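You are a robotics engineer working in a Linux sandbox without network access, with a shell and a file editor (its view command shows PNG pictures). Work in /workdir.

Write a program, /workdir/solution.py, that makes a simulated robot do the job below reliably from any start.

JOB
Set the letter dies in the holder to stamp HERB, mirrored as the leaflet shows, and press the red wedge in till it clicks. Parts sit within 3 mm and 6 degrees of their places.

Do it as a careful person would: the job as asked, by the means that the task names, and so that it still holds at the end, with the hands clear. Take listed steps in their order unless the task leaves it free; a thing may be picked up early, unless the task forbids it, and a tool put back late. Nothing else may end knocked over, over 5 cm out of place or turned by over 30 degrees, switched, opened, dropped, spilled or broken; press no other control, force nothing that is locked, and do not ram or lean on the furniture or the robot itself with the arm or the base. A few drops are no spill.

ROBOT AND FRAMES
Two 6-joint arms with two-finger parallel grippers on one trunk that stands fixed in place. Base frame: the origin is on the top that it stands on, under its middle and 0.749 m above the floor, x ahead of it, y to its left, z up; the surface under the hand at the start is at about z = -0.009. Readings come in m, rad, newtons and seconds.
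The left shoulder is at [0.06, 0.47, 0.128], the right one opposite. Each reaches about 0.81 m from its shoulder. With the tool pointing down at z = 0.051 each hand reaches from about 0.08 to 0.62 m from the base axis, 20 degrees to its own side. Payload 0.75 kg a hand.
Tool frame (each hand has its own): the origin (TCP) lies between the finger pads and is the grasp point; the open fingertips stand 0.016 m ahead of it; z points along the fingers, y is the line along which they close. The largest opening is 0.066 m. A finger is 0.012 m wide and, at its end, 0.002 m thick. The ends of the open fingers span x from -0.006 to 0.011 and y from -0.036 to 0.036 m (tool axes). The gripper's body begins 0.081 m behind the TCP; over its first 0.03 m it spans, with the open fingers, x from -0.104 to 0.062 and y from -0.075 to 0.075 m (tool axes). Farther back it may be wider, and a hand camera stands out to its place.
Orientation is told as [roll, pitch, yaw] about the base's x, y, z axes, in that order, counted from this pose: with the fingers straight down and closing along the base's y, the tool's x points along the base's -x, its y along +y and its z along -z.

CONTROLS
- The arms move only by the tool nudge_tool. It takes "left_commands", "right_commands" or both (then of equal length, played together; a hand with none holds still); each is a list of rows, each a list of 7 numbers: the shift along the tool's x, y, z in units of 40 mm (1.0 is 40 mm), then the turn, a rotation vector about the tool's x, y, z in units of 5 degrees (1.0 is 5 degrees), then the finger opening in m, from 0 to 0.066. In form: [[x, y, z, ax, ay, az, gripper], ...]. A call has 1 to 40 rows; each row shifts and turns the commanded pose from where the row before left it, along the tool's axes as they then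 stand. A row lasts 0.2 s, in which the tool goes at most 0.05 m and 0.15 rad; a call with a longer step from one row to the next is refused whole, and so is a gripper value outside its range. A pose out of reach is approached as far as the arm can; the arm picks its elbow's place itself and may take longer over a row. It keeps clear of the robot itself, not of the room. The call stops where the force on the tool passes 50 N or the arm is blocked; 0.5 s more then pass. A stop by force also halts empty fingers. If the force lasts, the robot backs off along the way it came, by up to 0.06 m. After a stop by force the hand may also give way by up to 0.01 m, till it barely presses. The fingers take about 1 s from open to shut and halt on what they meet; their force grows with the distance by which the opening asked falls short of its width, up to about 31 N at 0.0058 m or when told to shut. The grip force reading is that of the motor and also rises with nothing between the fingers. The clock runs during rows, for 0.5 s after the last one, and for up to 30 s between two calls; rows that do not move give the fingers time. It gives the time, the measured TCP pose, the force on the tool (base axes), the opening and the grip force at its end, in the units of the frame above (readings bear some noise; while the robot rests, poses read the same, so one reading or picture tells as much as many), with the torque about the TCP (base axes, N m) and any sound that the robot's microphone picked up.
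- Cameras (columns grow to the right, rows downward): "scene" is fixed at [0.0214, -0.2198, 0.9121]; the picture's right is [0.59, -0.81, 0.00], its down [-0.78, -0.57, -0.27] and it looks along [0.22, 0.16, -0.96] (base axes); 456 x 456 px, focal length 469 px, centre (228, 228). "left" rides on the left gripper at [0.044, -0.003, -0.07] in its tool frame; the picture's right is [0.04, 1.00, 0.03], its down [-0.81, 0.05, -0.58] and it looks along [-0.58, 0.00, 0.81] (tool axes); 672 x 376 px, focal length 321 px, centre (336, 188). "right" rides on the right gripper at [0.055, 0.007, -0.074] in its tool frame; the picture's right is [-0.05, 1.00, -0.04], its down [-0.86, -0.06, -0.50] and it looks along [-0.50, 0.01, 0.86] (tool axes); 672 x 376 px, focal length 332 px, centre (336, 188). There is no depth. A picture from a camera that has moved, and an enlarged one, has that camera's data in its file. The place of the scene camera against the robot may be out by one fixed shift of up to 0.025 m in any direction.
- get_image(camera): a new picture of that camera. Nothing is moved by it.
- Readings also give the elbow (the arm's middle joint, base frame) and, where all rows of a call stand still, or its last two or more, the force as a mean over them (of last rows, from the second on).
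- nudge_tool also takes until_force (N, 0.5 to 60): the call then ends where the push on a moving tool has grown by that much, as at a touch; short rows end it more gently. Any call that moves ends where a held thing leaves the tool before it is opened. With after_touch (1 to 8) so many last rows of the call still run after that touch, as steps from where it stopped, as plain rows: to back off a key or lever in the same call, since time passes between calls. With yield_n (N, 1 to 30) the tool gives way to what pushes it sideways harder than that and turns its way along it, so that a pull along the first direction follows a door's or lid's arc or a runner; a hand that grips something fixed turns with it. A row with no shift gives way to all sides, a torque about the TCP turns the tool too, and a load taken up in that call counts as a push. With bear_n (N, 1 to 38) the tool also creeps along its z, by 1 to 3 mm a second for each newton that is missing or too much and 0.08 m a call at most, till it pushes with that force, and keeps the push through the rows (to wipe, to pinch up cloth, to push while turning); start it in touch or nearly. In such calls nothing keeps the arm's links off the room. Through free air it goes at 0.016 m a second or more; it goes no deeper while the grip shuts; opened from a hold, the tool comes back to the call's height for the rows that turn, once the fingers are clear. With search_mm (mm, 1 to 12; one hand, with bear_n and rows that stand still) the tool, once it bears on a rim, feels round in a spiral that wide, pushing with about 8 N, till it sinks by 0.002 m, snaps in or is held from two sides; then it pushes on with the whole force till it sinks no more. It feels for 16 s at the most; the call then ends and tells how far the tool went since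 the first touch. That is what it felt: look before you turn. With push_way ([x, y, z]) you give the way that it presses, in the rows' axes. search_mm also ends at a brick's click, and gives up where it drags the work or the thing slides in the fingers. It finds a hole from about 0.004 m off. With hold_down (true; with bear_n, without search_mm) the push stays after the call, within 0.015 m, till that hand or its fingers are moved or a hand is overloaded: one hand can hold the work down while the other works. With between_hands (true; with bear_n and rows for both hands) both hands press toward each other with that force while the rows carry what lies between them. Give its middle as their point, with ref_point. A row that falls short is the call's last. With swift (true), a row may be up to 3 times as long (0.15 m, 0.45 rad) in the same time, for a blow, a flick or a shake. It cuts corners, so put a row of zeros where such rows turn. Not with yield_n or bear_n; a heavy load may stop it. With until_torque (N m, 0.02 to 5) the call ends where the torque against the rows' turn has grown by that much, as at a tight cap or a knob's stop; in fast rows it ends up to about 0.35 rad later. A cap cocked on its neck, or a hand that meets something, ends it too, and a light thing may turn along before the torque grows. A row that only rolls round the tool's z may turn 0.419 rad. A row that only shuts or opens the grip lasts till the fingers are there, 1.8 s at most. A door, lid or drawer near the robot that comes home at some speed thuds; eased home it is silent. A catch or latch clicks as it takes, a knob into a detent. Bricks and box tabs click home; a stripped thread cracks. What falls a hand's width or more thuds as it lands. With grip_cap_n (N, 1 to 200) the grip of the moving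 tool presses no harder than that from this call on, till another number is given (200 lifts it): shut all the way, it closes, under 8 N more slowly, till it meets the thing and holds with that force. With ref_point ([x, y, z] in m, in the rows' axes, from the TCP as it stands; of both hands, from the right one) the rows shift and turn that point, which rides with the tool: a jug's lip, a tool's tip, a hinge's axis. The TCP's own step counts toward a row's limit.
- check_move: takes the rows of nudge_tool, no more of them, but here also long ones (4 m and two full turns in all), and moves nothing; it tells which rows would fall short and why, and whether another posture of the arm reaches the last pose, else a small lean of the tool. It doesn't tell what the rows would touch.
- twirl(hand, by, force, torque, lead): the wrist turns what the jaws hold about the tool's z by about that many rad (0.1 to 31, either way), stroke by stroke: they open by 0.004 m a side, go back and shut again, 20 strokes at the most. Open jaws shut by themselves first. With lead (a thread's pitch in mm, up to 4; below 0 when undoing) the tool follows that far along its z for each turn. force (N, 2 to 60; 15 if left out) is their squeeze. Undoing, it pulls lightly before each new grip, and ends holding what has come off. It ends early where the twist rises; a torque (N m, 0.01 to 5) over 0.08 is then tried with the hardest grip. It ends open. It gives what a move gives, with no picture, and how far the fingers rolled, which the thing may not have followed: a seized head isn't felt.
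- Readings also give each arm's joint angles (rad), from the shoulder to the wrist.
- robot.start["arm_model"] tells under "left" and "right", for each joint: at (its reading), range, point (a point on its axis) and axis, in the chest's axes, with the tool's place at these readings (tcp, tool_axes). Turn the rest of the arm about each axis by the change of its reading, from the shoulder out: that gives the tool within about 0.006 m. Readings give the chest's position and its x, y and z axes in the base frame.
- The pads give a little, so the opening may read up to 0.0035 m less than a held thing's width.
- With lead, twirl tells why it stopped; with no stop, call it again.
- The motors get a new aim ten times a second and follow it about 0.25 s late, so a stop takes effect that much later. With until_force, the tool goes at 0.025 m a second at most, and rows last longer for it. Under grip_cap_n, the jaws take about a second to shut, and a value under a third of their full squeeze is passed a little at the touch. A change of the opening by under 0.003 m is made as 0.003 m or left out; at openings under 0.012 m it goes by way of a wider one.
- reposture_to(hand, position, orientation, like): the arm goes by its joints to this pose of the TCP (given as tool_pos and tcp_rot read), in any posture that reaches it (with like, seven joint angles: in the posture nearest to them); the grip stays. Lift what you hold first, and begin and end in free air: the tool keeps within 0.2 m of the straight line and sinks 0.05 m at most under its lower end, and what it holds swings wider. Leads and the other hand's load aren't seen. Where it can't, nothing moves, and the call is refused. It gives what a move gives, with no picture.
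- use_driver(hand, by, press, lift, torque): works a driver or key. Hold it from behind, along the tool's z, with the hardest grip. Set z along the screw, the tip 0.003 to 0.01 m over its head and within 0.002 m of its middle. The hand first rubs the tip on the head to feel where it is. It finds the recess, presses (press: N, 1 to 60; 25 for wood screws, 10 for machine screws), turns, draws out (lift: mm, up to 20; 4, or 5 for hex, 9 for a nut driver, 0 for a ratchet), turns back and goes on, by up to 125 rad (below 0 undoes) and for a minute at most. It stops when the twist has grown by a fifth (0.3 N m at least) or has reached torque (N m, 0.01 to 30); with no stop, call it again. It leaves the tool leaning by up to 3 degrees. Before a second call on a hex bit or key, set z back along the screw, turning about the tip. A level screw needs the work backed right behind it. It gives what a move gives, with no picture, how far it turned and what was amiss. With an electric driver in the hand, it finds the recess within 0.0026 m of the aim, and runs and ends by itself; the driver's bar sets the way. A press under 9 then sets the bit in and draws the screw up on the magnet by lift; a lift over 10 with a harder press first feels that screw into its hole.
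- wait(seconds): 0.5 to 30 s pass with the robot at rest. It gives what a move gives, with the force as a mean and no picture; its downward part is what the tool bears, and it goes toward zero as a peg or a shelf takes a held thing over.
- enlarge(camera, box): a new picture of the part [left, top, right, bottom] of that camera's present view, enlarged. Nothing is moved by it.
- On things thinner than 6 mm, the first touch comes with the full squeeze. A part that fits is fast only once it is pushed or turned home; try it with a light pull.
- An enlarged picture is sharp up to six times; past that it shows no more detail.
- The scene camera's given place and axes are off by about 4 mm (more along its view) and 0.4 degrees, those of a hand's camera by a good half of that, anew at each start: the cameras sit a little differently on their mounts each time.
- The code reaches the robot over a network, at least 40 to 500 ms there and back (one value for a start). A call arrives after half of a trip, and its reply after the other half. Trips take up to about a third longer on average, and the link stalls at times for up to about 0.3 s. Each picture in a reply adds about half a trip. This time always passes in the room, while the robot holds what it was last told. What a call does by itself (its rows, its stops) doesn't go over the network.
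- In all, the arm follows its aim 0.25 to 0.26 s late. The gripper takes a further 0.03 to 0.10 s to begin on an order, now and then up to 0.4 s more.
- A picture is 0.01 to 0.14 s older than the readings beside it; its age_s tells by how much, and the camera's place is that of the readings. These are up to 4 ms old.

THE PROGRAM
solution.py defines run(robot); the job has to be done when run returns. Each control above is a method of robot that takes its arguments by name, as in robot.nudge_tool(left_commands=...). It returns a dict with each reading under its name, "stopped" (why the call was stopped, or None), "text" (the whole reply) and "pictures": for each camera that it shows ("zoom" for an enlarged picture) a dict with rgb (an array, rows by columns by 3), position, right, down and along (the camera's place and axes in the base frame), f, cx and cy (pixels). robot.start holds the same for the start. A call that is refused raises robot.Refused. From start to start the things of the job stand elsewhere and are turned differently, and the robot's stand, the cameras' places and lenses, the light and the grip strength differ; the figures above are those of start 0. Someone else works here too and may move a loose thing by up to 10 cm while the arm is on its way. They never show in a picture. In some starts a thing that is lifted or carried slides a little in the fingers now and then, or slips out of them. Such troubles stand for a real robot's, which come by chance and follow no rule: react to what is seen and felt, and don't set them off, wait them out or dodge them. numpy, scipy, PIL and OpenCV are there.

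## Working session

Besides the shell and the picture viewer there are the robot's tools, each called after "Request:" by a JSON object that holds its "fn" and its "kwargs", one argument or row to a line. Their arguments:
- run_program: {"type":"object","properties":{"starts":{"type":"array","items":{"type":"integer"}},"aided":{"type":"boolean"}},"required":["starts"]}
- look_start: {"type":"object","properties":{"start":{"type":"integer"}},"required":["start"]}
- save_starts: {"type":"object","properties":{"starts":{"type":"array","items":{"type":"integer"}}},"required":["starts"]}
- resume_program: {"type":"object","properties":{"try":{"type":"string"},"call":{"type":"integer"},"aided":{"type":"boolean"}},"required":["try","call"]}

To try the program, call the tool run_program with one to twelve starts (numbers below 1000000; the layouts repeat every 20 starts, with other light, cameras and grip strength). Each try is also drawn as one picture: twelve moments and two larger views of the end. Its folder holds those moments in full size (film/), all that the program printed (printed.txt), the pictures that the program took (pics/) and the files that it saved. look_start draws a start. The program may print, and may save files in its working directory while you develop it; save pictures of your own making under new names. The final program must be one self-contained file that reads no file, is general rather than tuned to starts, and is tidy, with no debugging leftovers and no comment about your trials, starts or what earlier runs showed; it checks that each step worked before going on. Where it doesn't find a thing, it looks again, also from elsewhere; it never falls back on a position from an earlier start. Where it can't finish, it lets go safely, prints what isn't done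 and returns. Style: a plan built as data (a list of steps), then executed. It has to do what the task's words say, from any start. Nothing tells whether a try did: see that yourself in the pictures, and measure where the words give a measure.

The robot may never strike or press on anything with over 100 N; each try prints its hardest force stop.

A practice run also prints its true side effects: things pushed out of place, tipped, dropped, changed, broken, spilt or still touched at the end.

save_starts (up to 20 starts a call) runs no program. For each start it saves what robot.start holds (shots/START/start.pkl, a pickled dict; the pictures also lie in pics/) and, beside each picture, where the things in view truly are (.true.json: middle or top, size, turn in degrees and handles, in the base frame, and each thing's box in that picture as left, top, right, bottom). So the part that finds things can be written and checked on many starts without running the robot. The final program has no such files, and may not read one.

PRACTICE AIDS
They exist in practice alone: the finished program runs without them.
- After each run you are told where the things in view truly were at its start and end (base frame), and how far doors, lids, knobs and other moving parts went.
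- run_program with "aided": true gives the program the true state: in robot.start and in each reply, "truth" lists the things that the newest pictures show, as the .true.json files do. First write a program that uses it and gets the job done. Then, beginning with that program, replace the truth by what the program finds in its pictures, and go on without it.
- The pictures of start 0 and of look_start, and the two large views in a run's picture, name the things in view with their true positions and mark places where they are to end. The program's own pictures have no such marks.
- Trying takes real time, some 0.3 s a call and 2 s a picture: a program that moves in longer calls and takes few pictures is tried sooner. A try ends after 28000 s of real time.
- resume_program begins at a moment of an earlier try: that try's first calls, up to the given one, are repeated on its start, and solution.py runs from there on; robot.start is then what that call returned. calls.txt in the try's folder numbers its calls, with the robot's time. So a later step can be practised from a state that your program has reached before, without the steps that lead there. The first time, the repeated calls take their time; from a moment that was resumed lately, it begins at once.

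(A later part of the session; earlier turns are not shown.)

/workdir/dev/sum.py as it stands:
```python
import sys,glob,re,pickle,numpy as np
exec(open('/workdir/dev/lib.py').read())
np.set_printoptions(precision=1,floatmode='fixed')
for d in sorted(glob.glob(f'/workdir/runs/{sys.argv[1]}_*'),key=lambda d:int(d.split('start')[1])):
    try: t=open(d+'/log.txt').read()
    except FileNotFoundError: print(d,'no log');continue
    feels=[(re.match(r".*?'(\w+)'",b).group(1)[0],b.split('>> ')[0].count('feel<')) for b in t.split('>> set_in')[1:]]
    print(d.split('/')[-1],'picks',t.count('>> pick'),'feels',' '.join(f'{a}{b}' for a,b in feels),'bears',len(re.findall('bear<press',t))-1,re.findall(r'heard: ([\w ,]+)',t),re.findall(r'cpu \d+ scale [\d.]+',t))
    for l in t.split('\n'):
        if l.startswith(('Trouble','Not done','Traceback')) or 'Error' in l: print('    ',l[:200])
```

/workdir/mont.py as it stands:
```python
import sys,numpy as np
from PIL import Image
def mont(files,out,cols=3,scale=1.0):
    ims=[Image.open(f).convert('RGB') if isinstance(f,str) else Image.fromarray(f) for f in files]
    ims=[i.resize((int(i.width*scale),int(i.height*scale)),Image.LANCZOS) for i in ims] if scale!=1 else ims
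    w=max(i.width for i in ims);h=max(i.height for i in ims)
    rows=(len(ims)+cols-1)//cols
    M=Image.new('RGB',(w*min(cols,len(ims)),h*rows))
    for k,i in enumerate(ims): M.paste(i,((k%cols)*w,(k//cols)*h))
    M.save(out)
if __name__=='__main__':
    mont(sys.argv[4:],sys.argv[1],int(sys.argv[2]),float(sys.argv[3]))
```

Request:
{"fn": "run_program", "kwargs": {
  "starts": [31,32,33,34,35,36,37,38]
}}

```text
start 31: the program ran to its end; ended at 399 s after 213 calls; force stops 0; side effects: none; picture: runs/020_start31/film.png
truly, at the start (base frame, m): letter b die middle [0.138, 0.155, 0.007], turned -179.0 degrees; letter r die middle [0.283, -0.342, 0.007], turned 78.0 degrees; letter e die middle [0.198, -0.115, 0.007], turned -102.0 degrees; letter h die middle [0.103, 0.05, 0.007], turned -124.0 degrees; locking wedge middle [0.191, -0.002, 0.0], turned 17.0 degrees; die holder middle [0.281, -0.026, 0.006], turned -102.0 degrees; leaflet middle [0.482, -0.124, 0.13], turned -89.0 degrees; letter l die middle [0.317, -0.226, 0.008], turned -61.0 degrees; letter s die middle [0.272, 0.253, 0.008], turned 83.0 degrees; letter a die middle [0.168, 0.236, 0.007], turned -124.0 degrees; herb soap bar middle [0.439, 0.322, 0.011], turned -25.0 degrees
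truly, at the end (base frame, m): letter b die middle [0.287, 0.007, 0.022], turned -102.0 degrees; letter r die middle [0.284, -0.01, 0.022], turned -102.0 degrees; letter e die middle [0.28, -0.026, 0.022], turned -102.0 degrees; letter h die middle [0.277, -0.043, 0.022], turned -102.0 degrees; locking wedge middle [0.273, -0.061, 0.02], turned 78.0 degrees; letter s die middle [0.272, 0.253, 0.008], turned 83.0 degrees; letter l die middle [0.317, -0.226, 0.008], turned -61.0 degrees; letter a die middle [0.168, 0.236, 0.007], turned -124.0 degrees; leaflet middle [0.482, -0.124, 0.13], turned -89.0 degrees

start 32: the program ran to its end; ended at 323 s after 186 calls; force stops 0; side effects: none; picture: runs/020_start32/film.png
truly, at the start (base frame, m): letter b die middle [0.118, 0.007, 0.01], turned 145.0 degrees; letter r die middle [0.272, 0.015, 0.01], turned 93.0 degrees; letter e die middle [0.15, -0.132, 0.01], turned 94.0 degrees; letter h die middle [0.409, -0.027, 0.01], turned 116.0 degrees; locking wedge middle [0.45, -0.086, 0.004], turned -49.0 degrees; letter a die middle [0.298, 0.129, 0.01], turned -68.0 degrees; letter s die middle [0.375, 0.149, 0.011], turned 128.0 degrees; letter l die middle [0.35, -0.338, 0.012], turned -45.0 degrees; die holder middle [0.333, -0.095, 0.01], turned -87.0 degrees; herb soap bar middle [0.434, 0.309, 0.014], turned -26.0 degrees; leaflet middle [0.638, -0.129, 0.129], turned -72.0 degrees
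truly, at the end (base frame, m): letter b die middle [0.332, -0.061, 0.025], turned -86.0 degrees; letter r die middle [0.334, -0.078, 0.025], turned -86.0 degrees; letter e die middle [0.334, -0.095, 0.025], turned -86.0 degrees; letter h die middle [0.335, -0.112, 0.025], turned 94.0 degrees; locking wedge middle [0.337, -0.13, 0.024], turned -87.0 degrees; letter l die middle [0.35, -0.338, 0.012], turned -45.0 degrees; letter s die middle [0.375, 0.149, 0.011], turned 128.0 degrees; letter a die middle [0.298, 0.129, 0.01], turned -68.0 degrees; die holder middle [0.334, -0.094, 0.01], turned -86.0 degrees

start 33: the program ran to its end; ended at 386 s after 199 calls; force stops 0; side effects: none; picture: runs/020_start33/film.png
truly, at the start (base frame, m): letter b die middle [0.1, 0.106, 0.005], turned -166.0 degrees; letter r die middle [0.333, 0.083, 0.005], turned -70.0 degrees; letter e die middle [0.427, -0.082, 0.005], turned -95.0 degrees; letter h die middle [0.37, -0.183, 0.005], turned -92.0 degrees; locking wedge middle [0.129, -0.13, -0.002], turned 135.0 degrees; letter a die middle [0.289, 0.128, 0.006], turned -96.0 degrees; letter s die middle [0.388, 0.172, 0.005], turned 116.0 degrees; die holder middle [0.317, -0.067, 0.005], turned -127.0 degrees; letter l die middle [0.254, -0.293, 0.005], turned -82.0 degrees; herb soap bar middle [0.465, 0.298, 0.009], turned -67.0 degrees; leaflet middle [0.638, -0.112, 0.116], turned -98.0 degrees
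truly, at the end (base frame, m): letter b die middle [0.336, -0.04, 0.019], turned -127.0 degrees; letter r die middle [0.327, -0.054, 0.019], turned -127.0 degrees; letter e die middle [0.317, -0.067, 0.019], turned -127.0 degrees; letter h die middle [0.306, -0.081, 0.019], turned -127.0 degrees; locking wedge middle [0.296, -0.095, 0.018], turned -126.0 degrees; letter l die middle [0.254, -0.293, 0.005], turned -82.0 degrees; herb soap bar middle [0.465, 0.298, 0.009], turned -67.0 degrees; letter s die middle [0.388, 0.172, 0.005], turned 116.0 degrees; letter a die middle [0.289, 0.128, 0.006], turned -96.0 degrees

start 34: the program ran to its end; ended at 386 s after 227 calls; force stops 0; side effects: none; picture: runs/020_start34/film.png
truly, at the start (base frame, m): letter b die middle [0.091, -0.062, 0.01], turned 1.0 degrees; letter r die middle [0.304, -0.213, 0.01], turned -147.0 degrees; letter e die middle [0.143, 0.157, 0.01], turned 112.0 degrees; letter h die middle [0.17, 0.038, 0.01], turned 172.0 degrees; locking wedge middle [0.358, -0.285, 0.004], turned 44.0 degrees; die holder middle [0.279, -0.074, 0.01], turned -58.0 degrees; letter s die middle [0.276, 0.216, 0.011], turned 143.0 degrees; leaflet middle [0.525, -0.065, 0.137], turned -95.0 degrees; letter l die middle [0.198, -0.191, 0.011], turned -142.0 degrees; letter a die middle [0.167, 0.228, 0.012], turned -76.0 degrees; herb soap bar middle [0.469, 0.31, 0.014], turned -106.0 degrees
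truly, at the end (base frame, m): letter b die middle [0.261, -0.046, 0.025], turned -57.0 degrees; letter r die middle [0.271, -0.06, 0.025], turned -57.0 degrees; letter e die middle [0.28, -0.074, 0.025], turned -57.0 degrees; letter h die middle [0.289, -0.088, 0.025], turned 122.0 degrees; locking wedge middle [0.298, -0.103, 0.023], turned -58.0 degrees; herb soap bar middle [0.469, 0.31, 0.014], turned -106.0 degrees; letter s die middle [0.276, 0.216, 0.011], turned 143.0 degrees; letter a die middle [0.167, 0.228, 0.012], turned -76.0 degrees; letter l die middle [0.198, -0.191, 0.011], turned -142.0 degrees

start 35: the program ran to its end; ended at 490 s after 279 calls; force stops 0; side effects: none; picture: runs/020_start35/film.png
truly, at the start (base frame, m): letter b die middle [0.255, 0.086, 0.005], turned 139.0 degrees; letter r die middle [0.298, -0.074, 0.005], turned -150.0 degrees; letter e die middle [0.177, -0.188, 0.005], turned 111.0 degrees; letter h die middle [0.327, -0.009, 0.005], turned -20.0 degrees; locking wedge middle [0.093, -0.26, -0.002], turned 5.0 degrees; die holder middle [0.212, -0.048, 0.005], turned -98.0 degrees; leaflet middle [0.493, -0.052, 0.122], turned -102.0 degrees; letter s die middle [0.367, 0.157, 0.005], turned 22.0 degrees; letter a die middle [0.212, 0.222, 0.006], turned -105.0 degrees; letter l die middle [0.199, -0.238, 0.007], turned -68.0 degrees; herb soap bar middle [0.51, 0.235, 0.009], turned -120.0 degrees
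truly, at the end (base frame, m): letter b die middle [0.217, -0.015, 0.019], turned -98.0 degrees; letter r die middle [0.215, -0.032, 0.019], turned -98.0 degrees; letter e die middle [0.212, -0.048, 0.019], turned -98.0 degrees; letter h die middle [0.21, -0.064, 0.019], turned -99.0 degrees; locking wedge middle [0.207, -0.082, 0.018], turned -98.0 degrees; letter l die middle [0.199, -0.238, 0.007], turned -68.0 degrees; letter a die middle [0.212, 0.222, 0.006], turned -105.0 degrees; letter s die middle [0.367, 0.157, 0.005], turned 22.0 degrees; herb soap bar middle [0.51, 0.235, 0.009], turned -120.0 degrees

start 36: the program ran to its end; ended at 414 s after 230 calls; force stops 0; side effects: none; picture: runs/020_start36/film.png
truly, at the start (base frame, m): letter b die middle [0.448, -0.117, 0.01], turned -43.0 degrees; letter r die middle [0.142, -0.117, 0.01], turned 127.0 degrees; letter e die middle [0.263, -0.231, 0.01], turned -4.0 degrees; letter h die middle [0.344, -0.073, 0.01], turned -66.0 degrees; locking wedge middle [0.423, -0.257, 0.003], turned -170.0 degrees; die holder middle [0.272, -0.068, 0.009], turned -99.0 degrees; letter a die middle [0.295, 0.104, 0.01], turned -143.0 degrees; letter s die middle [0.404, 0.131, 0.011], turned 67.0 degrees; letter l die middle [0.229, -0.305, 0.01], turned -60.0 degrees; leaflet middle [0.585, -0.168, 0.132], turned -97.0 degrees; herb soap bar middle [0.531, 0.279, 0.014], turned -99.0 degrees
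truly, at the end (base frame, m): letter b die middle [0.278, -0.033, 0.025], turned -98.0 degrees; letter r die middle [0.276, -0.051, 0.025], turned -98.0 degrees; letter e die middle [0.273, -0.067, 0.025], turned -98.0 degrees; letter h die middle [0.271, -0.085, 0.025], turned -98.0 degrees; locking wedge middle [0.268, -0.102, 0.023], turned -97.0 degrees; letter l die middle [0.229, -0.305, 0.01], turned -60.0 degrees; herb soap bar middle [0.531, 0.279, 0.014], turned -99.0 degrees; letter s die middle [0.404, 0.131, 0.011], turned 67.0 degrees; letter a die middle [0.295, 0.104, 0.01], turned -143.0 degrees; leaflet middle [0.585, -0.168, 0.132], turned -97.0 degrees

start 37: the program ran to its end; ended at 402 s after 223 calls; force stops 0; side effects: none; picture: runs/020_start37/film.png
truly, at the start (base frame, m): letter b die middle [0.355, 0.027, 0.006], turned 3.0 degrees; letter r die middle [0.094, 0.217, 0.006], turned 172.0 degrees; letter e die middle [0.409, 0.17, 0.006], turned 21.0 degrees; letter h die middle [0.171, 0.039, 0.006], turned 0.0 degrees; locking wedge middle [0.328, -0.091, -0.001], turned -119.0 degrees; die holder middle [0.286, 0.027, 0.006], turned -88.0 degrees; herb soap bar middle [0.452, 0.31, 0.011], turned -138.0 degrees; letter s die middle [0.388, 0.239, 0.005], turned 115.0 degrees; leaflet middle [0.568, 0.004, 0.115], turned -89.0 degrees; letter l die middle [0.258, -0.256, 0.006], turned -40.0 degrees; letter a die middle [0.223, 0.313, 0.005], turned -142.0 degrees
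truly, at the end (base frame, m): letter b die middle [0.285, 0.064, 0.022], turned -87.0 degrees; letter r die middle [0.285, 0.045, 0.022], turned -87.0 degrees; letter e die middle [0.286, 0.027, 0.022], turned -87.0 degrees; letter h die middle [0.287, 0.008, 0.022], turned -87.0 degrees; locking wedge middle [0.288, -0.012, 0.021], turned -87.0 degrees; letter a die middle [0.223, 0.313, 0.005], turned -142.0 degrees; letter l die middle [0.258, -0.256, 0.006], turned -40.0 degrees; herb soap bar middle [0.452, 0.31, 0.011], turned -138.0 degrees; letter s die middle [0.388, 0.239, 0.005], turned 115.0 degrees

start 38: the program ran to its end; ended at 361 s after 206 calls; force stops 0; side effects: none; picture: runs/020_start38/film.png
truly, at the start (base frame, m): letter b die middle [0.435, 0.074, 0.008], turned -83.0 degrees; letter r die middle [0.302, -0.127, 0.008], turned -108.0 degrees; letter e die middle [0.258, 0.194, 0.008], turned 55.0 degrees; letter h die middle [0.33, 0.183, 0.008], turned -111.0 degrees; locking wedge middle [0.417, -0.209, 0.001], turned 18.0 degrees; letter a die middle [0.273, 0.24, 0.009], turned -133.0 degrees; letter s die middle [0.373, 0.316, 0.009], turned 81.0 degrees; letter l die middle [0.352, -0.215, 0.009], turned -56.0 degrees; die holder middle [0.335, 0.053, 0.008], turned -92.0 degrees; herb soap bar middle [0.44, 0.436, 0.012], turned -134.0 degrees; leaflet middle [0.607, -0.036, 0.131], turned -84.0 degrees
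truly, at the end (base frame, m): letter b die middle [0.337, 0.088, 0.024], turned -92.0 degrees; letter r die middle [0.336, 0.07, 0.024], turned -92.0 degrees; letter e die middle [0.336, 0.053, 0.024], turned -92.0 degrees; letter h die middle [0.335, 0.034, 0.024], turned -92.0 degrees; locking wedge middle [0.334, 0.016, 0.022], turned -92.0 degrees; letter s die middle [0.373, 0.316, 0.009], turned 81.0 degrees; letter a die middle [0.273, 0.24, 0.009], turned -133.0 degrees; letter l die middle [0.352, -0.215, 0.009], turned -56.0 degrees
```

```bash
cd /workdir && python dev/sum.py 020; sed -n 84,96p runs/019_start11/log.txt; grep -n -B12 "Not done: wedge" runs/019_start2/log.txt | cut -c1-200
```

```text
020_start31 picks 7 feels B6 R6 E6 H6 w5 bears 6 ['snap'] ['cpu 34 scale 0.970']
020_start32 picks 6 feels B6 R6 E6 H6 w5 bears 5 ['snap'] ['cpu 24 scale 0.959']
     Trouble: E is not where it should be
020_start33 picks 6 feels B9 R6 E6 H6 w5 bears 6 ['snap'] ['cpu 27 scale 0.938']
     Not done: wedge is not seen in its place in the locked holder
020_start34 picks 7 feels B6 R6 E6 H6 w5 bears 6 ['snap'] ['cpu 37 scale 0.948']
020_start35 picks 9 feels B6 R7 E6 H6 w0 w5 bears 6 ['snap'] ['cpu 55 scale 0.936']
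     Trouble: the right arm stopped: stopped in row 8 (right hand): the held thing left the tool; the commanded pose is now the measured one
     Trouble: the right hand is held up
     Trouble: the right hand is held up
     Not done: wedge is not seen in its place in the locked holder
020_start36 picks 7 feels B6 R6 E6 H6 w13 bears 5 ['snap'] ['cpu 34 scale 0.972']
     Trouble: E is not where it should be
020_start37 picks 7 feels B6 R6 E6 H6 w13 bears 3 ['snap'] ['cpu 34 scale 1.054']
     Trouble: R is not where it should be
020_start38 picks 5 feels B6 R16 E6 H8 w5 bears 3 ['snap'] ['cpu 26 scale 1.008']
>> scan []
  = identify B 0.86 [316.9 -45.8] up[0.0 0.0 1.0]
  = identify B 0.66 [268.1 -66.0] up[-0.5  0.7 -0.4]
  = identify B 0.71 [282.1  29.9] up[ 0.2  0.0 -1.0]
   50 fit s B 0.86 [ 5.5 -4.9  7.7  0.2  0.5  0.4] 
>> pick ['B']
  = choose_grasp left y[0.0 1.0 0.0] z[ 0.0  0.0 -1.0]
52 l travel<pick 42 F [  8.2 -18.0   1.4] w40.7   [317.8 -44.5  54.9] 
   54 fit l B -0.25 [ 1.2  8.6  1.6  1.3 -0.1 -1.0] 
!! TROUBLE in pick B is not where it should be
!! TROUBLE in insert B is not where it should be
Trouble: B is not where it should be
>> recover []
632-418 r bear<press 3 F [1.1 0.8 3.6] w4.8   [ 293.8 -146.2   31.2]  TRUE mid[ 0.4 -0.1  0.9] 179.0 0
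633-419 r bear<press 4 F [-1.4 -1.7 -1.4] w4.8   [ 293.8 -146.3   31.2]  TRUE mid[ 0.4 -0.1  0.9] -180.0 0
634-420 r press<perform 9 F [-0.1 -1.5 -4.3] w4.8   [ 292.5 -146.7   60.3]  TRUE mid[ 0.4 -0.1  0.9] 179.0 0
635-421 r grip<press 4 F [-0.9 -1.1 -5.3] w66.0   [ 293.1 -145.9   61.4]  TRUE mid[ 0.4 -0.1  0.9] 179.0 0
636->> inspect []
637-422 r travel<view_from 6 F [-4.9 -7.9 -2.0] w66.0   [ 299.9 -133.0   93.8] 
638-   423 fit r holder 0.86 [-0.4 -0.6 -0.6 -0.1  0.2 -0.1] 
639-   423 fit r B 0.89 [-0.0 -0.0  0.1  0.0  0.0  0.1] rel[-0.7 -0.3  0.0 -0.2  0.3 -0.3] TRUE mid[-0.5 -0.6  0.2] 0.0 0
640-   423 fit r R 0.88 [-0.0  0.0  0.1 -0.0  0.0  0.1] rel[-0.8 -0.1  0.0 -0.2  0.1  0.0] TRUE mid[-0.8 -0.1  0.2] 0.0 0
641-   423 fit r E 0.85 [ 0.0 -0.0  0.3 -0.0  0.1 -0.0] rel[-0.9  0.3 -0.0 -0.1  0.0 -0.0] TRUE mid[-0.6  0.5  0.2] 0.0 0
642-   423 fit r H 0.79 [-0.1 -0.0  0.6 -0.0  0.0  0.1] rel[-0.7 -0.3  0.1 -0.1 -0.2 -0.1] TRUE mid[-1.3 -0.3  0.2] -180.0 0
643-   423 fit r wedge 0.92 [-0.2  0.2  0.1 -0.1 -0.1 -0.1] rel[ 0.8 -0.0  3.2 -0.0 -0.1  0.2] TRUE mid[ 0.4 -0.1  0.9] 179.0 0
644:Not done: wedge is not seen in its place in the locked holder
```

View /workdir/runs/020_start35/film.png

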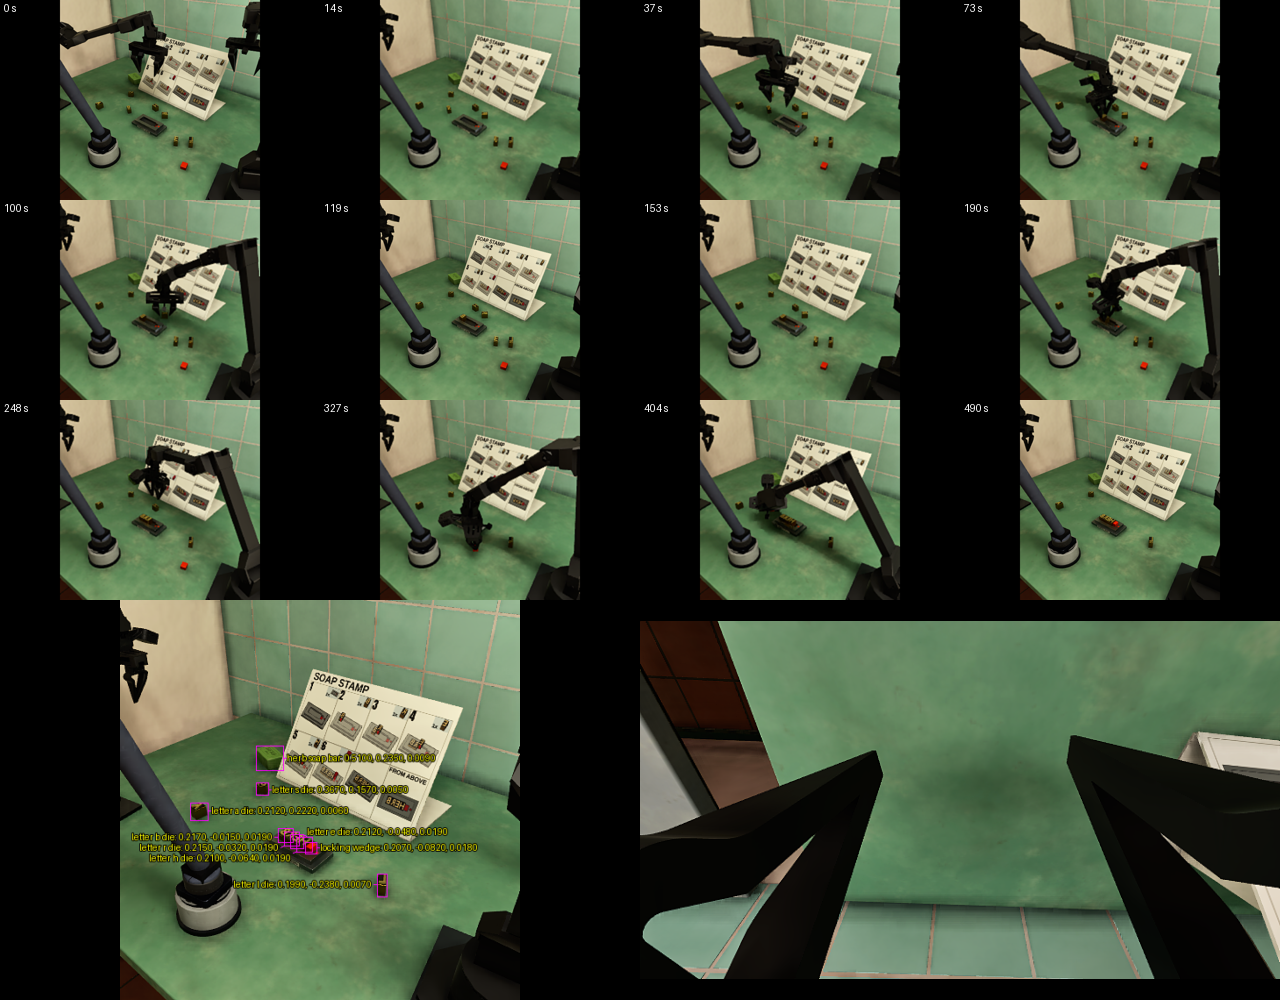

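```bash
cd /workdir && for s in 31 32 33 34 35 36 37 38; do echo $s; grep "fit . wedge" runs/020_start$s/log.txt | tail -5 | cut -c1-150; done; grep -n -B14 -A3 "TROUBLE in set_in\|TROUBLE in pick the\|TROUBLE in set_down\|TROUBLE in press" runs/020_start35/log.txt | cut -c1-170
```

```text
31
   196 fit r wedge 0.90 [ 1.5 -0.2  2.2  0.0  0.0  0.0] rel[ 1.2 -0.2  1.8  0.0  0.0  0.0]
   196 fit r wedge 0.92 [ 0.7 -0.1  0.9  0.0  0.0  0.1] rel[ 1.7 -0.3  2.6  0.0  0.1  0.1]
   198 fit r wedge 0.89 [-0.4 -0.0  0.3  0.0 -0.1 -0.3] rel[ 1.3 -0.3  2.6  0.0  0.0 -0.2]
   198 fit r wedge 0.89 [ 0.0 -0.0  0.6  0.0 -0.1 -0.1] rel[ 1.2 -0.3  2.9  0.0 -0.0 -0.4]
   212 fit r wedge 0.75 [-0.1  0.1 -0.3  0.3  0.0 -1.0] rel[ 1.1 -0.2  2.7  0.1  0.0 -1.3]
32
   170 fit r wedge 0.92 [ 0.9 -0.1  2.2 -0.0  0.1 -1.1] rel[ 0.6 -0.1  2.0 -0.0  0.1 -1.1]
   170 fit r wedge 0.92 [ 0.8 -0.0  0.3 -0.0  0.1 -0.5] rel[ 1.2 -0.1  2.3 -0.0  0.1 -1.5]
   172 fit r wedge 0.94 [-0.8  0.0  0.3 -0.0 -0.1 -0.6] rel[ 0.4 -0.0  2.2 -0.0  0.1 -2.1]
   172 fit r wedge 0.93 [ 0.1 -0.0  0.4 -0.0 -0.0 -0.3] rel[ 0.5 -0.0  2.3 -0.0  0.1 -2.4]
   185 fit r wedge 0.70 [ 0.0 -0.0 -0.1  0.2 -0.1  2.1] rel[ 0.5 -0.1  2.3  0.0  0.0 -0.3]
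33
   182 fit r wedge 0.91 [ 1.5 -0.0  3.0  0.0 -0.0 -0.0] rel[ 1.1 -0.0  2.4  0.0  0.0 -0.0]
   182 fit r wedge 0.91 [ 0.7 -0.1  1.0  0.0 -0.0 -0.0] rel[ 1.7 -0.1  3.2  0.0 -0.0 -0.1]
   184 fit r wedge 0.87 [-0.0 -0.4  0.6 -0.1 -0.1 -0.1] rel[ 1.7 -0.3  3.6 -0.0 -0.0 -0.1]
   184 fit r wedge 0.84 [ 0.2 -0.2  0.7 -0.1 -0.1 -0.5] rel[ 1.8 -0.4  4.0 -0.0 -0.1 -0.6]
   198 fit r wedge 0.83 [-0.2  0.8 -0.1  0.1 -0.0  0.4] rel[ 1.4  0.1  3.7  0.0 -0.1 -0.3]
34
   208 fit r wedge 0.88 [ 1.1 -0.1  2.3  0.0  0.2 -0.6] rel[ 0.8 -0.1  2.0  0.0  0.1 -0.6]
   208 fit r wedge 0.87 [ 0.9 -0.0  0.4 -0.0  0.2 -0.4] rel[ 1.5 -0.1  2.3  0.0  0.2 -0.9]
   210 fit r wedge 0.82 [-1.6 -0.2 -0.2  0.0 -0.2  0.8] rel[ 0.0 -0.1  1.8 -0.0  0.1 -0.1]
   210 fit r wedge 0.81 [-0.0 -0.2  0.4 -0.0 -0.1  0.3] rel[-0.0 -0.2  1.8 -0.0  0.0  0.2]
   226 fit r wedge 0.78 [-0.2 -0.4  0.4  0.0 -0.1 -0.4] rel[-0.2 -0.4  1.9  0.0  0.0 -0.1]
35
   262 fit r wedge 0.92 [ 1.8 -0.4  2.4 -0.0  0.1 -0.1] rel[ 1.4 -0.3  1.9  0.0  0.1 -0.1]
   262 fit r wedge 0.93 [ 0.7 -0.1  1.0 -0.0  0.0  0.0] rel[ 2.0 -0.4  2.8 -0.0  0.1 -0.1]
   264 fit r wedge 0.92 [-0.5  0.0  0.4 -0.0 -0.1  0.2] rel[ 1.5 -0.3  2.8 -0.0  0.0  0.0]
   264 fit r wedge 0.92 [ 0.1 -0.0  0.7 -0.0 -0.1  0.1] rel[ 1.4 -0.3  3.1 -0.0  0.0  0.1]
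   278 fit r wedge 0.86 [-0.2 -0.2 -0.5  0.0  0.0 -0.6] rel[ 1.2 -0.4  2.8 -0.0  0.0 -0.5]
36
   212 fit r wedge 0.88 [ 0.9  0.1  3.1 -0.2  0.1  0.4] rel[ 0.7  0.1  2.6 -0.0  0.0  0.4]
   212 fit r wedge 0.88 [ 0.3 -0.0  0.8 -0.2  0.0  0.1] rel[ 1.0  0.1  3.2 -0.1  0.1  0.5]
   214 fit r wedge 0.90 [ 0.1 -0.2  0.3 -0.1 -0.0 -0.5] rel[ 1.1 -0.0  3.4 -0.1  0.1 -0.0]
   214 fit r wedge 0.89 [ 0.1 -0.0  0.3 -0.1 -0.0 -0.2] rel[ 1.2 -0.0  3.7 -0.2  0.1 -0.2]
   229 fit r wedge 0.70 [-0.5 -0.2 -1.0  0.1  0.1 -0.8] rel[ 0.7 -0.2  2.8 -0.1  0.1 -0.9]
37
   207 fit r wedge 0.89 [ 1.0  0.2  2.8 -0.1 -0.0  0.0] rel[ 0.9  0.2  2.5 -0.0 -0.0  0.0]
   207 fit r wedge 0.90 [ 0.3 -0.0  0.7 -0.1 -0.1  0.0] rel[ 1.3  0.2  3.1 -0.1 -0.0  0.1]
   209 fit r wedge 0.89 [-0.1 -0.1 -0.4 -0.1 -0.1 -0.2] rel[ 1.2  0.2  2.7 -0.1 -0.1 -0.1]
   209 fit r wedge 0.88 [ 0.1 -0.0  0.0 -0.1 -0.1 -0.0] rel[ 1.4  0.1  2.8 -0.1 -0.1 -0.0]
   222 fit l wedge 0.57 [-1.5  0.0 -2.6  0.1 -0.1  0.7] rel[-0.0  0.1  0.2 -0.1 -0.2  0.7]
38
   188 fit r wedge 0.92 [ 0.8  0.3  3.0 -0.1  0.0 -0.6] rel[ 0.7  0.3  2.7 -0.0  0.0 -0.6]
   188 fit r wedge 0.92 [ 0.3  0.0  0.7 -0.0 -0.0 -0.2] rel[ 0.9  0.3  3.3 -0.0  0.0 -0.8]
   191 fit l wedge 0.58 [-1.1 -0.2 -1.7  0.0  0.0 -0.2] rel[-0.0  0.2  1.7 -0.0  0.0 -1.0]
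   191 fit l wedge 0.78 [-0.1 -0.0 -0.0 -0.0  0.0 -0.1] rel[-0.1  0.2  1.6 -0.0  0.0 -1.1]
   205 fit l wedge 0.82 [-0.1 -0.1 -0.9  0.1  0.1  0.8] rel[-0.2  0.1  1.0 -0.0  0.0 -0.4]
93->> insert ['R']
94->> pick ['R']
95-  = choose_grasp right y[-0.0 -1.0 -0.0] z[-0.3  0.0 -1.0]
96-57 l travel<park 23 F [-2.0 -1.8 -4.1] w38.9   [274.2 468.6 205.5] 
97-58 r travel<pick 21 F [1.1 0.4 3.4] w39.0   [285.9 -81.1  50.6] 
98-   60 fit r R 0.90 [-2.2 -0.8  0.2 -0.3 -0.3  0.0] 
99-61 r settle<pick 7 F [-4.9 -7.7  1.5] w39.0   [294.6 -76.0  21.4] 
100-   62 fit r R 0.90 [ 0.2  0.0 -0.1 -0.1 -0.1  0.0] 
101-63 r settle<pick 5 F [-3.7 -6.5  1.3] w39.0   [297.6 -74.4   4.7] 
102-64 r settle<pick 3 F [-1.2 -0.4 -1.1] w39.0   [298.8 -73.1   5.1] 
103-65 r settle<pick 3 F [-0.7 -1.4 -2.1] w39.0   [300.7 -73.6   5.6] 
104-66 r grip<pick 4 F [ 0.8 -0.1  0.2] w25.9   [301.3 -72.9   5.7] 
105-   TEXT 67 ['stopped in row 8 (right hand): the held thing left the tool; the commanded pose is now the measured one']
106-67 r pick<insert 8 F [-2.2 -3.6 -0.6] w19.1  ('R',) [ 27.4  89.1  13.4  -0.1  -0.0 -52.5] 
107:!! TROUBLE in pick the right arm stopped: stopped in row 8 (right hand): the held thing left the tool; the commanded pose is now the measured one
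108-!! TROUBLE in insert the right arm stopped: stopped in row 8 (right hand): the held thing left the tool; the commanded pose is now the measured one
109-Trouble: the right arm stopped: stopped in row 8 (right hand): the held thing left the tool; the commanded pose is now the measured one
110->> recover []
--
138-  = identify R 0.47 [190.7 -13.3] up[ 0.3 -0.7 -0.6]
139-  = identify L -0.05 [ 218.8 -112.8] up[0.0 0.0 1.0]
140-  = identify R 0.55 [ 227.2 -103.0] up[-1.0  0.0  0.0]
141-  = identify R 0.62 [ 203.4 -112.7] up[-0.6 -0.8 -0.2]
142-  = identify S -0.30 [ 206.1 -423.9] up[0.0 0.0 1.0]
143-  = identify R 0.37 [ 210.8 -423.9] up[1.0 0.0 0.0]
144-   81 fit s R 0.90 [ 2.0 -0.0  1.3  0.2 -0.2  1.6] 
145->> pick ['R']
146-  = choose_grasp right y[-0.0 -1.0 -0.0] z[-0.3  0.0 -1.0]
147-82 r travel<pick 21 F [0.3 1.2 4.0] w39.1   [298.3 -70.7  62.2] 
148-   84 fit r R 0.92 [-0.3 -0.2 -0.2 -0.1 -0.2  0.4] 
149-85 r settle<pick 11 F [-0.1  0.4  4.1] w39.1   [304.7 -67.0  36.4] 
150-86 r settle<pick 7 F [-2.5 -4.6  1.3] w39.1   [302.3 -70.7  30.4] 
151-87 r settle<pick 4 F [-4.4 -5.9 -0.2] w39.1   [301.0 -70.7  26.2] 
152:!! TROUBLE in pick the right hand is held up
153-!! TROUBLE in insert the right hand is held up
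154-Trouble: the right hand is held up
155->> recover []
--
318-208 r settle<pick 3 F [ 1.4 -1.8 -6.2] w31.3   [ 116.4 -140.4    0.8] 
319-209 r settle<pick 3 F [-2.0  0.7 -4.7] w31.3   [ 115.1 -139.0    2.8] 
320-210 r grip<pick 4 F [-0.1  0.9  0.3] w18.0   [ 114.9 -137.1    4.5] 
321-211 r pick<insert 8 F [ 1.1 -1.0 -6.7] w18.0  ('wedge',) [ 58.7 -75.7  18.8  39.8  83.8 -40.8] 
322-   212 fit r wedge 0.91 [ 0.4  2.3 -1.7  0.5  0.9  0.1] rel[ 56.2 -75.8  19.2  39.1  83.1 -40.6]
323-  = choose_target seat [211.4 -81.6  10.1] up[0.0 0.0 1.0]
324->> set_in ['wedge']
325-213 r travel<set_in 33 F [1.6 0.8 4.0] w18.0  ('wedge',) [-0.5 -0.1 50.0 -7.3  1.9 -0.3] 
326-   214 fit r holder 0.73 [-1.6 -0.2  1.8 -0.1  0.5  0.3] 
327-   214 fit r E 0.96 [-0.3  0.1 -0.0 -0.0  0.0 -0.1] rel[-1.0 -0.3 -0.0 -0.0 -0.0  0.0]
328-   214 fit r H 0.93 [-0.2  0.0 -0.1 -0.0 -0.0  0.2] rel[ 0.4 -0.4 -0.0 -0.0 -0.1  0.1]
329-215 r settle<set_in 7 F [-1.0  0.1  3.6] w18.0  ('wedge',) [-2.0  1.7 44.0 -7.1  2.2 -0.2] 
330-216 r settle<set_in 6 F [-2.2 -2.6  1.5] w18.0  ('wedge',) [-0.6  0.9 41.0 -7.5  1.6 -0.3] 
331-217 r settle<set_in 5 F [-2.8 -4.8  0.4] w18.0  ('wedge',) [ 0.1 -0.5 36.9 -7.7  1.1  0.1] 
332:!! TROUBLE in set_in the right hand is held up
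333-!! TROUBLE in insert the right hand is held up
334-Trouble: the right hand is held up
335->> recover []
```

```bash
cd /workdir && grep -l "held thing left" runs/*/log.txt | tail -12; for f in $(grep -l "held thing left" runs/01[4-9]*/log.txt runs/02*/log.txt); do echo == $f; grep -n "travel<park\|TEXT\|grip<recover" $f | cut -c1-110 | head -14; done | head -120
```

```text
runs/015_start10/log.txt
runs/015_start13/log.txt
runs/015_start4/log.txt
runs/015_start7/log.txt
runs/015_start9/log.txt
runs/016_start30/log.txt
runs/020_start35/log.txt
== runs/015_start10/log.txt
2:1 r travel<park 10 F [4.1 1.4 2.5] w66.0   [ 277.3 -468.8  208.1] 
3:2 l travel<park 23 F [ 3.4 -1.4  1.0] w66.0   [275.5 471.4 208.8] 
46:24 r travel<park 22 F [ 0.8  1.6 -2.4] w66.0   [ 274.7 -469.3  203.7] 
64:29 l travel<park 24 F [ 1.8 -2.3 -1.8] w66.0   [274.2 471.1 206.1] 
73:   TEXT 39 ['stopped in row 8 (right hand): the held thing left the tool; the commanded pose is now the mea
79:40 r grip<recover 4 F [-1.2 -2.2 -0.6] w19.5  ('B',) [-81.7  15.8   8.0  -0.0  -0.5 -61.0]  TRUE mid[-77.1 
82:43 r travel<park 25 F [-4.3  1.2 -4.4] w32.7   [ 271.0 -472.6  206.1] 
105:53 r travel<park 17 F [ 0.2  0.9 -3.6] w65.7   [ 273.1 -472.0  204.6] 
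115:57 l travel<park 17 F [ 1.1 -0.8 -2.5] w66.0   [273.4 472.0 202.9] 
121:61 r travel<park 18 F [2.8 1.1 1.7] w65.7   [ 274.1 -472.1  207.3] 
130:66 l travel<park 18 F [1.7 1.2 0.2] w66.0   [275.5 471.4 205.2] 
142:73 r travel<park 24 F [ 1.8 -0.5 -1.3] w65.7   [ 273.6 -472.4  205.4] 
153:78 l travel<park 24 F [ 0.3 -0.8 -2.7] w66.0   [273.4 470.5 202.2] 
166:84 r travel<park 20 F [ 1.9  0.5 -0.4] w65.7   [ 273.9 -472.3  206.2] 
== runs/015_start13/log.txt
2:1 r travel<park 13 F [5.1 0.6 2.9] w66.0   [ 278.3 -469.3  207.4] 
3:2 l travel<park 21 F [ 4.2 -0.3  1.8] w66.0   [276.4 470.3 210.0] 
37:18 r travel<park 21 F [-0.2  1.3 -3.4] w66.0   [ 276.1 -469.0  205.5] 
132:99 l grip<recover 4 F [ 0.4 -0.6 -5.2] w25.7  ('B',) [ 0.2 -2.1 33.3  6.6 -1.9  0.7]  TRUE mid[ 1.5  0.3 2
133:100 l travel<park 24 F [ 1.1 -2.3 -3.8] w25.7  ('B',) [-397.1 -317.0  182.9    9.3   16.5  -56.8] 
145:109 l travel<park 24 F [ 1.0 -2.1 -2.8] w38.7   [274.2 470.1 205.1] 
266:   TEXT 201 ['stopped in row 8 (right hand): the held thing left the tool; the commanded pose is now the m
272:202 r grip<recover 4 F [1.1 0.5 0.0] w19.1  ('H',) [ 54.5 110.3  11.6   0.1   0.1  29.6]  TRUE mid[ 39.0  
275:205 r travel<park 24 F [ 1.8  0.6 -1.7] w32.1   [ 277.3 -469.2  210.5] 
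292:211 r travel<park 17 F [ 0.4  0.6 -1.3] w66.0   [ 276.3 -468.9  210.4] 
301:216 l travel<park 18 F [ 3.0 -0.5 -0.2] w65.8   [274.0 469.4 202.4] 
309:221 r travel<park 18 F [4.9 0.2 2.3] w66.0   [ 278.6 -469.7  212.8] 
318:226 l travel<park 19 F [-0.1 -0.9 -1.0] w65.8   [273.3 470.2 203.9] 
327:231 r travel<park 25 F [ 2.0 -0.1 -1.4] w66.0   [ 277.4 -469.2  209.7] 
== runs/015_start4/log.txt
2:1 r travel<park 14 F [4.3 0.8 1.6] w66.0   [ 276.8 -470.0  207.3] 
3:2 l travel<park 18 F [ 4.7 -0.6  0.6] w66.0   [277.4 470.7 207.7] 
43:26 r travel<park 21 F [ 0.1  1.2 -3.4] w66.0   [ 276.1 -471.6  203.7] 
58:31 l travel<park 24 F [ 1.6 -1.8 -2.4] w66.0   [274.7 468.1 204.3] 
130:89 r travel<park 21 F [-0.6  1.0 -2.0] w40.3   [ 276.0 -468.2  206.3] 
152:107 l travel<park 25 F [-0.6 -0.4 -4.3] w28.5   [274.8 470.3 205.9] 
240:168 r travel<park 25 F [-2.5  0.1 -3.7] w66.0   [ 275.5 -469.0  205.1] 
244:172 l travel<park 32 F [ 1.1  0.4 -3.7] w66.0   [274.6 469.6 206.1] 
264:190 r travel<park 25 F [ 0.9  1.7 -3.2] w32.0   [ 278.9 -471.0  205.8] 
278:   TEXT 203 ['stopped in row 19 (left hand): the held thing left the tool; the commanded pose is now the m
284:204 l grip<recover 4 F [ 1.4 -0.6 -0.2] w12.7  ('wedge',) [-181.6    5.6   56.9   11.5  -34.0   75.6]  TRU
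287:207 l travel<park 23 F [ 1.3 -0.7 -3.5] w25.7   [274.2 466.9 205.2] 
405:   TEXT 296 ['heard: snap']
418:301 r travel<park 20 F [-0.1  1.2 -3.4] w66.0   [ 275.5 -471.9  203.4] 
== runs/015_start7/log.txt
2:1 r travel<park 17 F [2.5 2.0 1.4] w65.9   [ 276.7 -469.6  208.3] 
3:2 l travel<park 19 F [ 2.9 -1.1  0.5] w65.9   [276.9 469.6 208.5] 
35:20 r travel<park 21 F [ 1.7  1.5 -1.5] w65.9   [ 274.9 -469.7  205.5] 
51:25 l travel<park 24 F [ 0.6 -1.7 -3.0] w65.9   [275.4 468.7 206.7] 
127:87 r travel<park 21 F [ 1.4  1.4 -1.8] w40.7   [ 275.0 -469.9  206.7] 
136:   TEXT 98 ['stopped in row 8 (left hand): the held thing left the tool; the commanded pose is now the mea
142:99 l grip<recover 4 F [ 1.5 -2.8  0.5] w7.9  ('E',) [-92.4 117.9   8.1  -0.4   0.1 -21.5]  TRUE mid[-94.3 
145:103 l travel<park 44 F [ 2.2 -0.3 -0.6] w20.9   [275.8 469.0 208.3] 
244:169 r travel<park 25 F [ 0.9  1.6 -3.7] w65.9   [ 273.8 -469.6  207.5] 
267:189 l travel<park 27 F [ 2.1 -0.5 -2.3] w32.0   [274.1 465.6 201.0] 
325:   TEXT 228 ['heard: snap']
338:233 r travel<park 20 F [ 0.8  1.6 -3.1] w65.9   [ 273.9 -468.9  206.6] 
== runs/015_start9/log.txt
2:1 r travel<park 19 F [4.0 1.1 2.5] w66.0   [ 276.4 -469.0  207.8] 
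3:2 l travel<park 17 F [3.5 1.3 0.9] w66.0   [277.0 470.5 208.0] 
43:23 r travel<park 23 F [ 0.0  0.0 -4.6] w66.0   [ 274.6 -468.3  204.9] 
134:   TEXT 89 ['stopped in row 9 (left hand): the held thing left the tool; the commanded pose is now the mea
140:90 l grip<recover 4 F [-1.2  1.8  0.4] w21.8  ('E',) [-152.3   -4.7   12.5    0.1    0.1  -44.6]  TRUE mid
143:93 l travel<park 33 F [ 0.4 -1.4 -3.1] w34.7   [276.3 469.3 207.5] 
165:102 r travel<park 14 F [ 1.7  1.0 -1.8] w66.0   [ 274.9 -468.4  201.0] 
174:106 l travel<park 15 F [ 2.5 -1.2 -0.3] w65.7   [277.7 469.3 210.1] 
182:110 r travel<park 18 F [ 1.7 -0.3 -1.1] w66.0   [ 275.0 -467.3  204.6] 
191:114 l travel<park 19 F [ 2.4 -1.4 -1.6] w65.7   [277.2 469.3 209.5] 
203:121 r travel<park 24 F [-0.3  0.0 -4.1] w66.0   [ 273.9 -466.4  201.3] 
211:126 l travel<park 25 F [ 0.7 -1.1 -3.8] w65.7   [276.7 468.1 206.5] 
222:131 r travel<park 20 F [ 2.2 -0.2 -1.2] w66.0   [ 275.0 -467.9  203.7] 
229:135 l travel<park 16 F [ 0.4 -0.7 -2.9] w65.7   [276.4 469.2 205.8] 
== runs/016_start30/log.txt
2:1 r travel<park 10 F [3.7 1.0 2.0] w65.9   [ 278.9 -469.2  207.4] 
3:2 l travel<park 22 F [ 1.3 -1.9 -1.4] w65.9   [276.5 469.2 208.5] 
40:21 r travel<park 21 F [ 0.5  1.4 -4.5] w65.9   [ 274.5 -470.5  206.0] 
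56:26 l travel<park 24 F [-0.5 -1.0 -2.8] w65.9   [273.4 470.4 207.5] 
102:   TEXT 65 ['stopped in row 6 (right hand): the held thing left the tool; the commanded pose is now the me
108:66 r grip<recover 4 F [2.0 3.1 1.4] w19.3  ('R',) [18.4 81.3 59.9  1.2 -3.2 48.1]  TRUE mid[ -5.6 137.7 -1
111:69 r travel<park 29 F [ 0.6 -0.1 -4.1] w32.3   [ 276.4 -472.0  209.6] 
135:80 r travel<park 14 F [ 0.2  0.2 -3.1] w65.9   [ 273.9 -471.1  210.8] 
144:84 l travel<park 17 F [ 2.8 -0.2 -2.2] w65.9   [271.7 469.7 205.2] 
152:89 r travel<park 18 F [-2.6  1.3 -2.8] w65.9   [ 276.2 -471.0  212.9] 
160:93 l travel<park 18 F [-2.5 -0.2 -4.7] w65.9   [274.6 468.7 204.6] 
172:101 r travel<park 24 F [ 0.4  0.4 -2.2] w65.9   [ 276.4 -470.4  209.9] 
183:106 l travel<park 24 F [ 0.4 -0.7 -4.5] w65.9   [273.8 470.7 203.6] 
194:112 r travel<park 16 F [ 0.3  0.4 -2.9] w65.9   [ 275.0 -471.2  210.4] 
== runs/020_start35/log.txt
2:1 r travel<park 12 F [5.0 0.2 2.7] w66.0   [ 275.9 -470.0  208.7] 
3:2 l travel<park 23 F [ 2.8  0.2 -1.0] w66.0   [274.5 471.0 208.7] 
46:26 r travel<park 22 F [ 0.0  1.7 -2.7] w66.0   [ 275.4 -468.4  204.8] 
96:57 l travel<park 23 F [-2.0 -1.8 -4.1] w38.9   [274.2 468.6 205.5] 
105:   TEXT 67 ['stopped in row 8 (right hand): the held thing left the tool; the commanded pose is now the me
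111:68 r grip<recover 4 F [-2.0 -3.3 -0.5] w19.1  ('R',) [ 27.4  89.1  13.4  -0.1  -0.0 -52.5] 
116:73 r travel<park 22 F [-2.8  0.6 -2.2] w32.2   [ 276.6 -470.6  206.3] 
160:92 r travel<park 22 F [-3.2  1.9 -1.4] w52.1   [ 273.9 -470.6  204.4] 
336:218 r grip<recover 4 F [-3.0 -2.1 -0.8] w18.0  ('wedge',) [ 0.2 -0.7 36.8 -7.8  1.0  0.2] 
339:221 r travel<park 25 F [ 0.1 -0.5 -5.0] w18.0  ('wedge',) [374.9 104.7 179.1 -33.5 -34.1 -75.4] 
351:232 r travel<park 26 F [ 0.7  0.8 -3.0] w31.0   [ 274.3 -465.0  197.3] 
418:   TEXT 273 ['heard: snap']
432:279 r travel<park 21 F [-1.8  2.3 -5.1] w65.8   [ 272.9 -471.4  200.0] 
```

```bash
cd /workdir && cat dev/lib.py; cat dev/sum.py; sed -n 104,116p runs/020_start35/log.txt | cut -c1-170
```

```text
import sys,json,pickle,glob,time;sys.path.insert(0,'/workdir')
exec(''.join(open(f).read() for f in sorted(glob.glob('/workdir/src/[1-8]*.py'))))
from mont import mont
np.set_printoptions(precision=2,suppress=True,linewidth=200)
class Fake:
    def __init__(s,i): s.start=pickle.load(open(f'/workdir/shots/{i}/start.pkl','rb'))
def world(i=0):
    r=Fake(i);return World({h:Arm(r,h,set()) for h in('left','right')}),r
TN={n:f'letter {n.lower()} die' for n in 'BREHASL'};TN.update(wedge='locking wedge',holder='die holder')
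def draw(view,T,samples,k=2,im=None):
    im=cv2.resize(np.uint8(view.rgb),None,fx=k,fy=k,interpolation=cv2.INTER_CUBIC) if im is None else im
    for p,kind in zip(view.project(T,samples[:,:3]),samples[:,9]):
        cv2.circle(im,tuple(np.int32(np.rint((p+.5)*k-.5))),1,[(0,255,255),(255,0,255),(255,255,255)][int(kind)],-1)
    return im
def truth(i):
    out={}
    for f in glob.glob(f'/workdir/shots/{i%20}/pics/*.true.json'):
        d=json.load(open(f))
        for t in [v for v in d.values() if isinstance(v,list)][0]: out[t['name']]=t
    return out
class Stop(BaseException): pass
class Replay:
    class Refused(Exception): pass
    def __init__(s,run,upto):
        s.L=pickle.load(open(glob.glob('/workdir/runs/'+run)[0]+'/data.pkl','rb'));s.start=s.L['start'];s.n=0;s.upto=upto
    def __getattr__(s,k):
        def f(**kw):
            if s.n>=min(s.upto,len(s.L['calls'])): raise Stop
            kk,kkw,o=s.L['calls'][s.n];s.n+=1
            assert kk==k,(s.n,kk,k)
            return o
        return f
def replay(run,upto):
    """job after `upto` calls (stopped when it asks for the next)"""
    r=Replay(run,upto);job=Job(r)
    try:
        while job.remaining():
            try:
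                job.recover()
                while job.remaining(): job.perform(*job.remaining()[0])
            except Trouble as t: print('trouble',r.n,t)
    except Stop: pass
    return job,r
def pic(job,r,n):
    k,kw,o=r.L['calls'][n-1]
    return job.world.view(kw['camera'],list(o['pictures'].values())[0])
def six(T): return untwist(T)/[1,1,1,DEG,DEG,DEG]
import sys,glob,re,pickle,numpy as np
exec(open('/workdir/dev/lib.py').read())
np.set_printoptions(precision=1,floatmode='fixed')
for d in sorted(glob.glob(f'/workdir/runs/{sys.argv[1]}_*'),key=lambda d:int(d.split('start')[1])):
    try: t=open(d+'/log.txt').read()
    except FileNotFoundError: print(d,'no log');continue
    feels=[(re.match(r".*?'(\w+)'",b).group(1)[0],b.split('>> ')[0].count('feel<')) for b in t.split('>> set_in')[1:]]
    print(d.split('/')[-1],'picks',t.count('>> pick'),'feels',' '.join(f'{a}{b}' for a,b in feels),'bears',len(re.findall('bear<press',t))-1,re.findall(r'heard: ([\w ,]+)',t),re.findall(r'cpu \d+ scale [\d.]+',t))
    for l in t.split('\n'):
        if l.startswith(('Trouble','Not done','Traceback')) or 'Error' in l: print('    ',l[:200])
66 r grip<pick 4 F [ 0.8 -0.1  0.2] w25.9   [301.3 -72.9   5.7] 
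   TEXT 67 ['stopped in row 8 (right hand): the held thing left the tool; the commanded pose is now the measured one']
67 r pick<insert 8 F [-2.2 -3.6 -0.6] w19.1  ('R',) [ 27.4  89.1  13.4  -0.1  -0.0 -52.5] 
!! TROUBLE in pick the right arm stopped: stopped in row 8 (right hand): the held thing left the tool; the commanded pose is now the measured one
!! TROUBLE in insert the right arm stopped: stopped in row 8 (right hand): the held thing left the tool; the commanded pose is now the measured one
Trouble: the right arm stopped: stopped in row 8 (right hand): the held thing left the tool; the commanded pose is now the measured one
>> recover []
68 r grip<recover 4 F [-2.0 -3.3 -0.5] w19.1  ('R',) [ 27.4  89.1  13.4  -0.1  -0.0 -52.5] 
69 r bear<let_go 7 F [ 0.1 -0.3 -4.2] w19.1   [304.3 -68.5  36.6] 
70 r grip<let_go 4 F [0.1 0.4 0.5] w32.2   [304.3 -69.0  36.5] 
71 l bear<let_go 3 F [4.3 2.1 0.0] w38.9   [273.4 469.1 205.4] 
72 l grip<let_go 4 F [ 4.0  1.0 -0.3] w51.8   [272.2 469.2 205.7] 
73 r travel<park 22 F [-2.8  0.6 -2.2] w32.2   [ 276.6 -470.6  206.3] 
```

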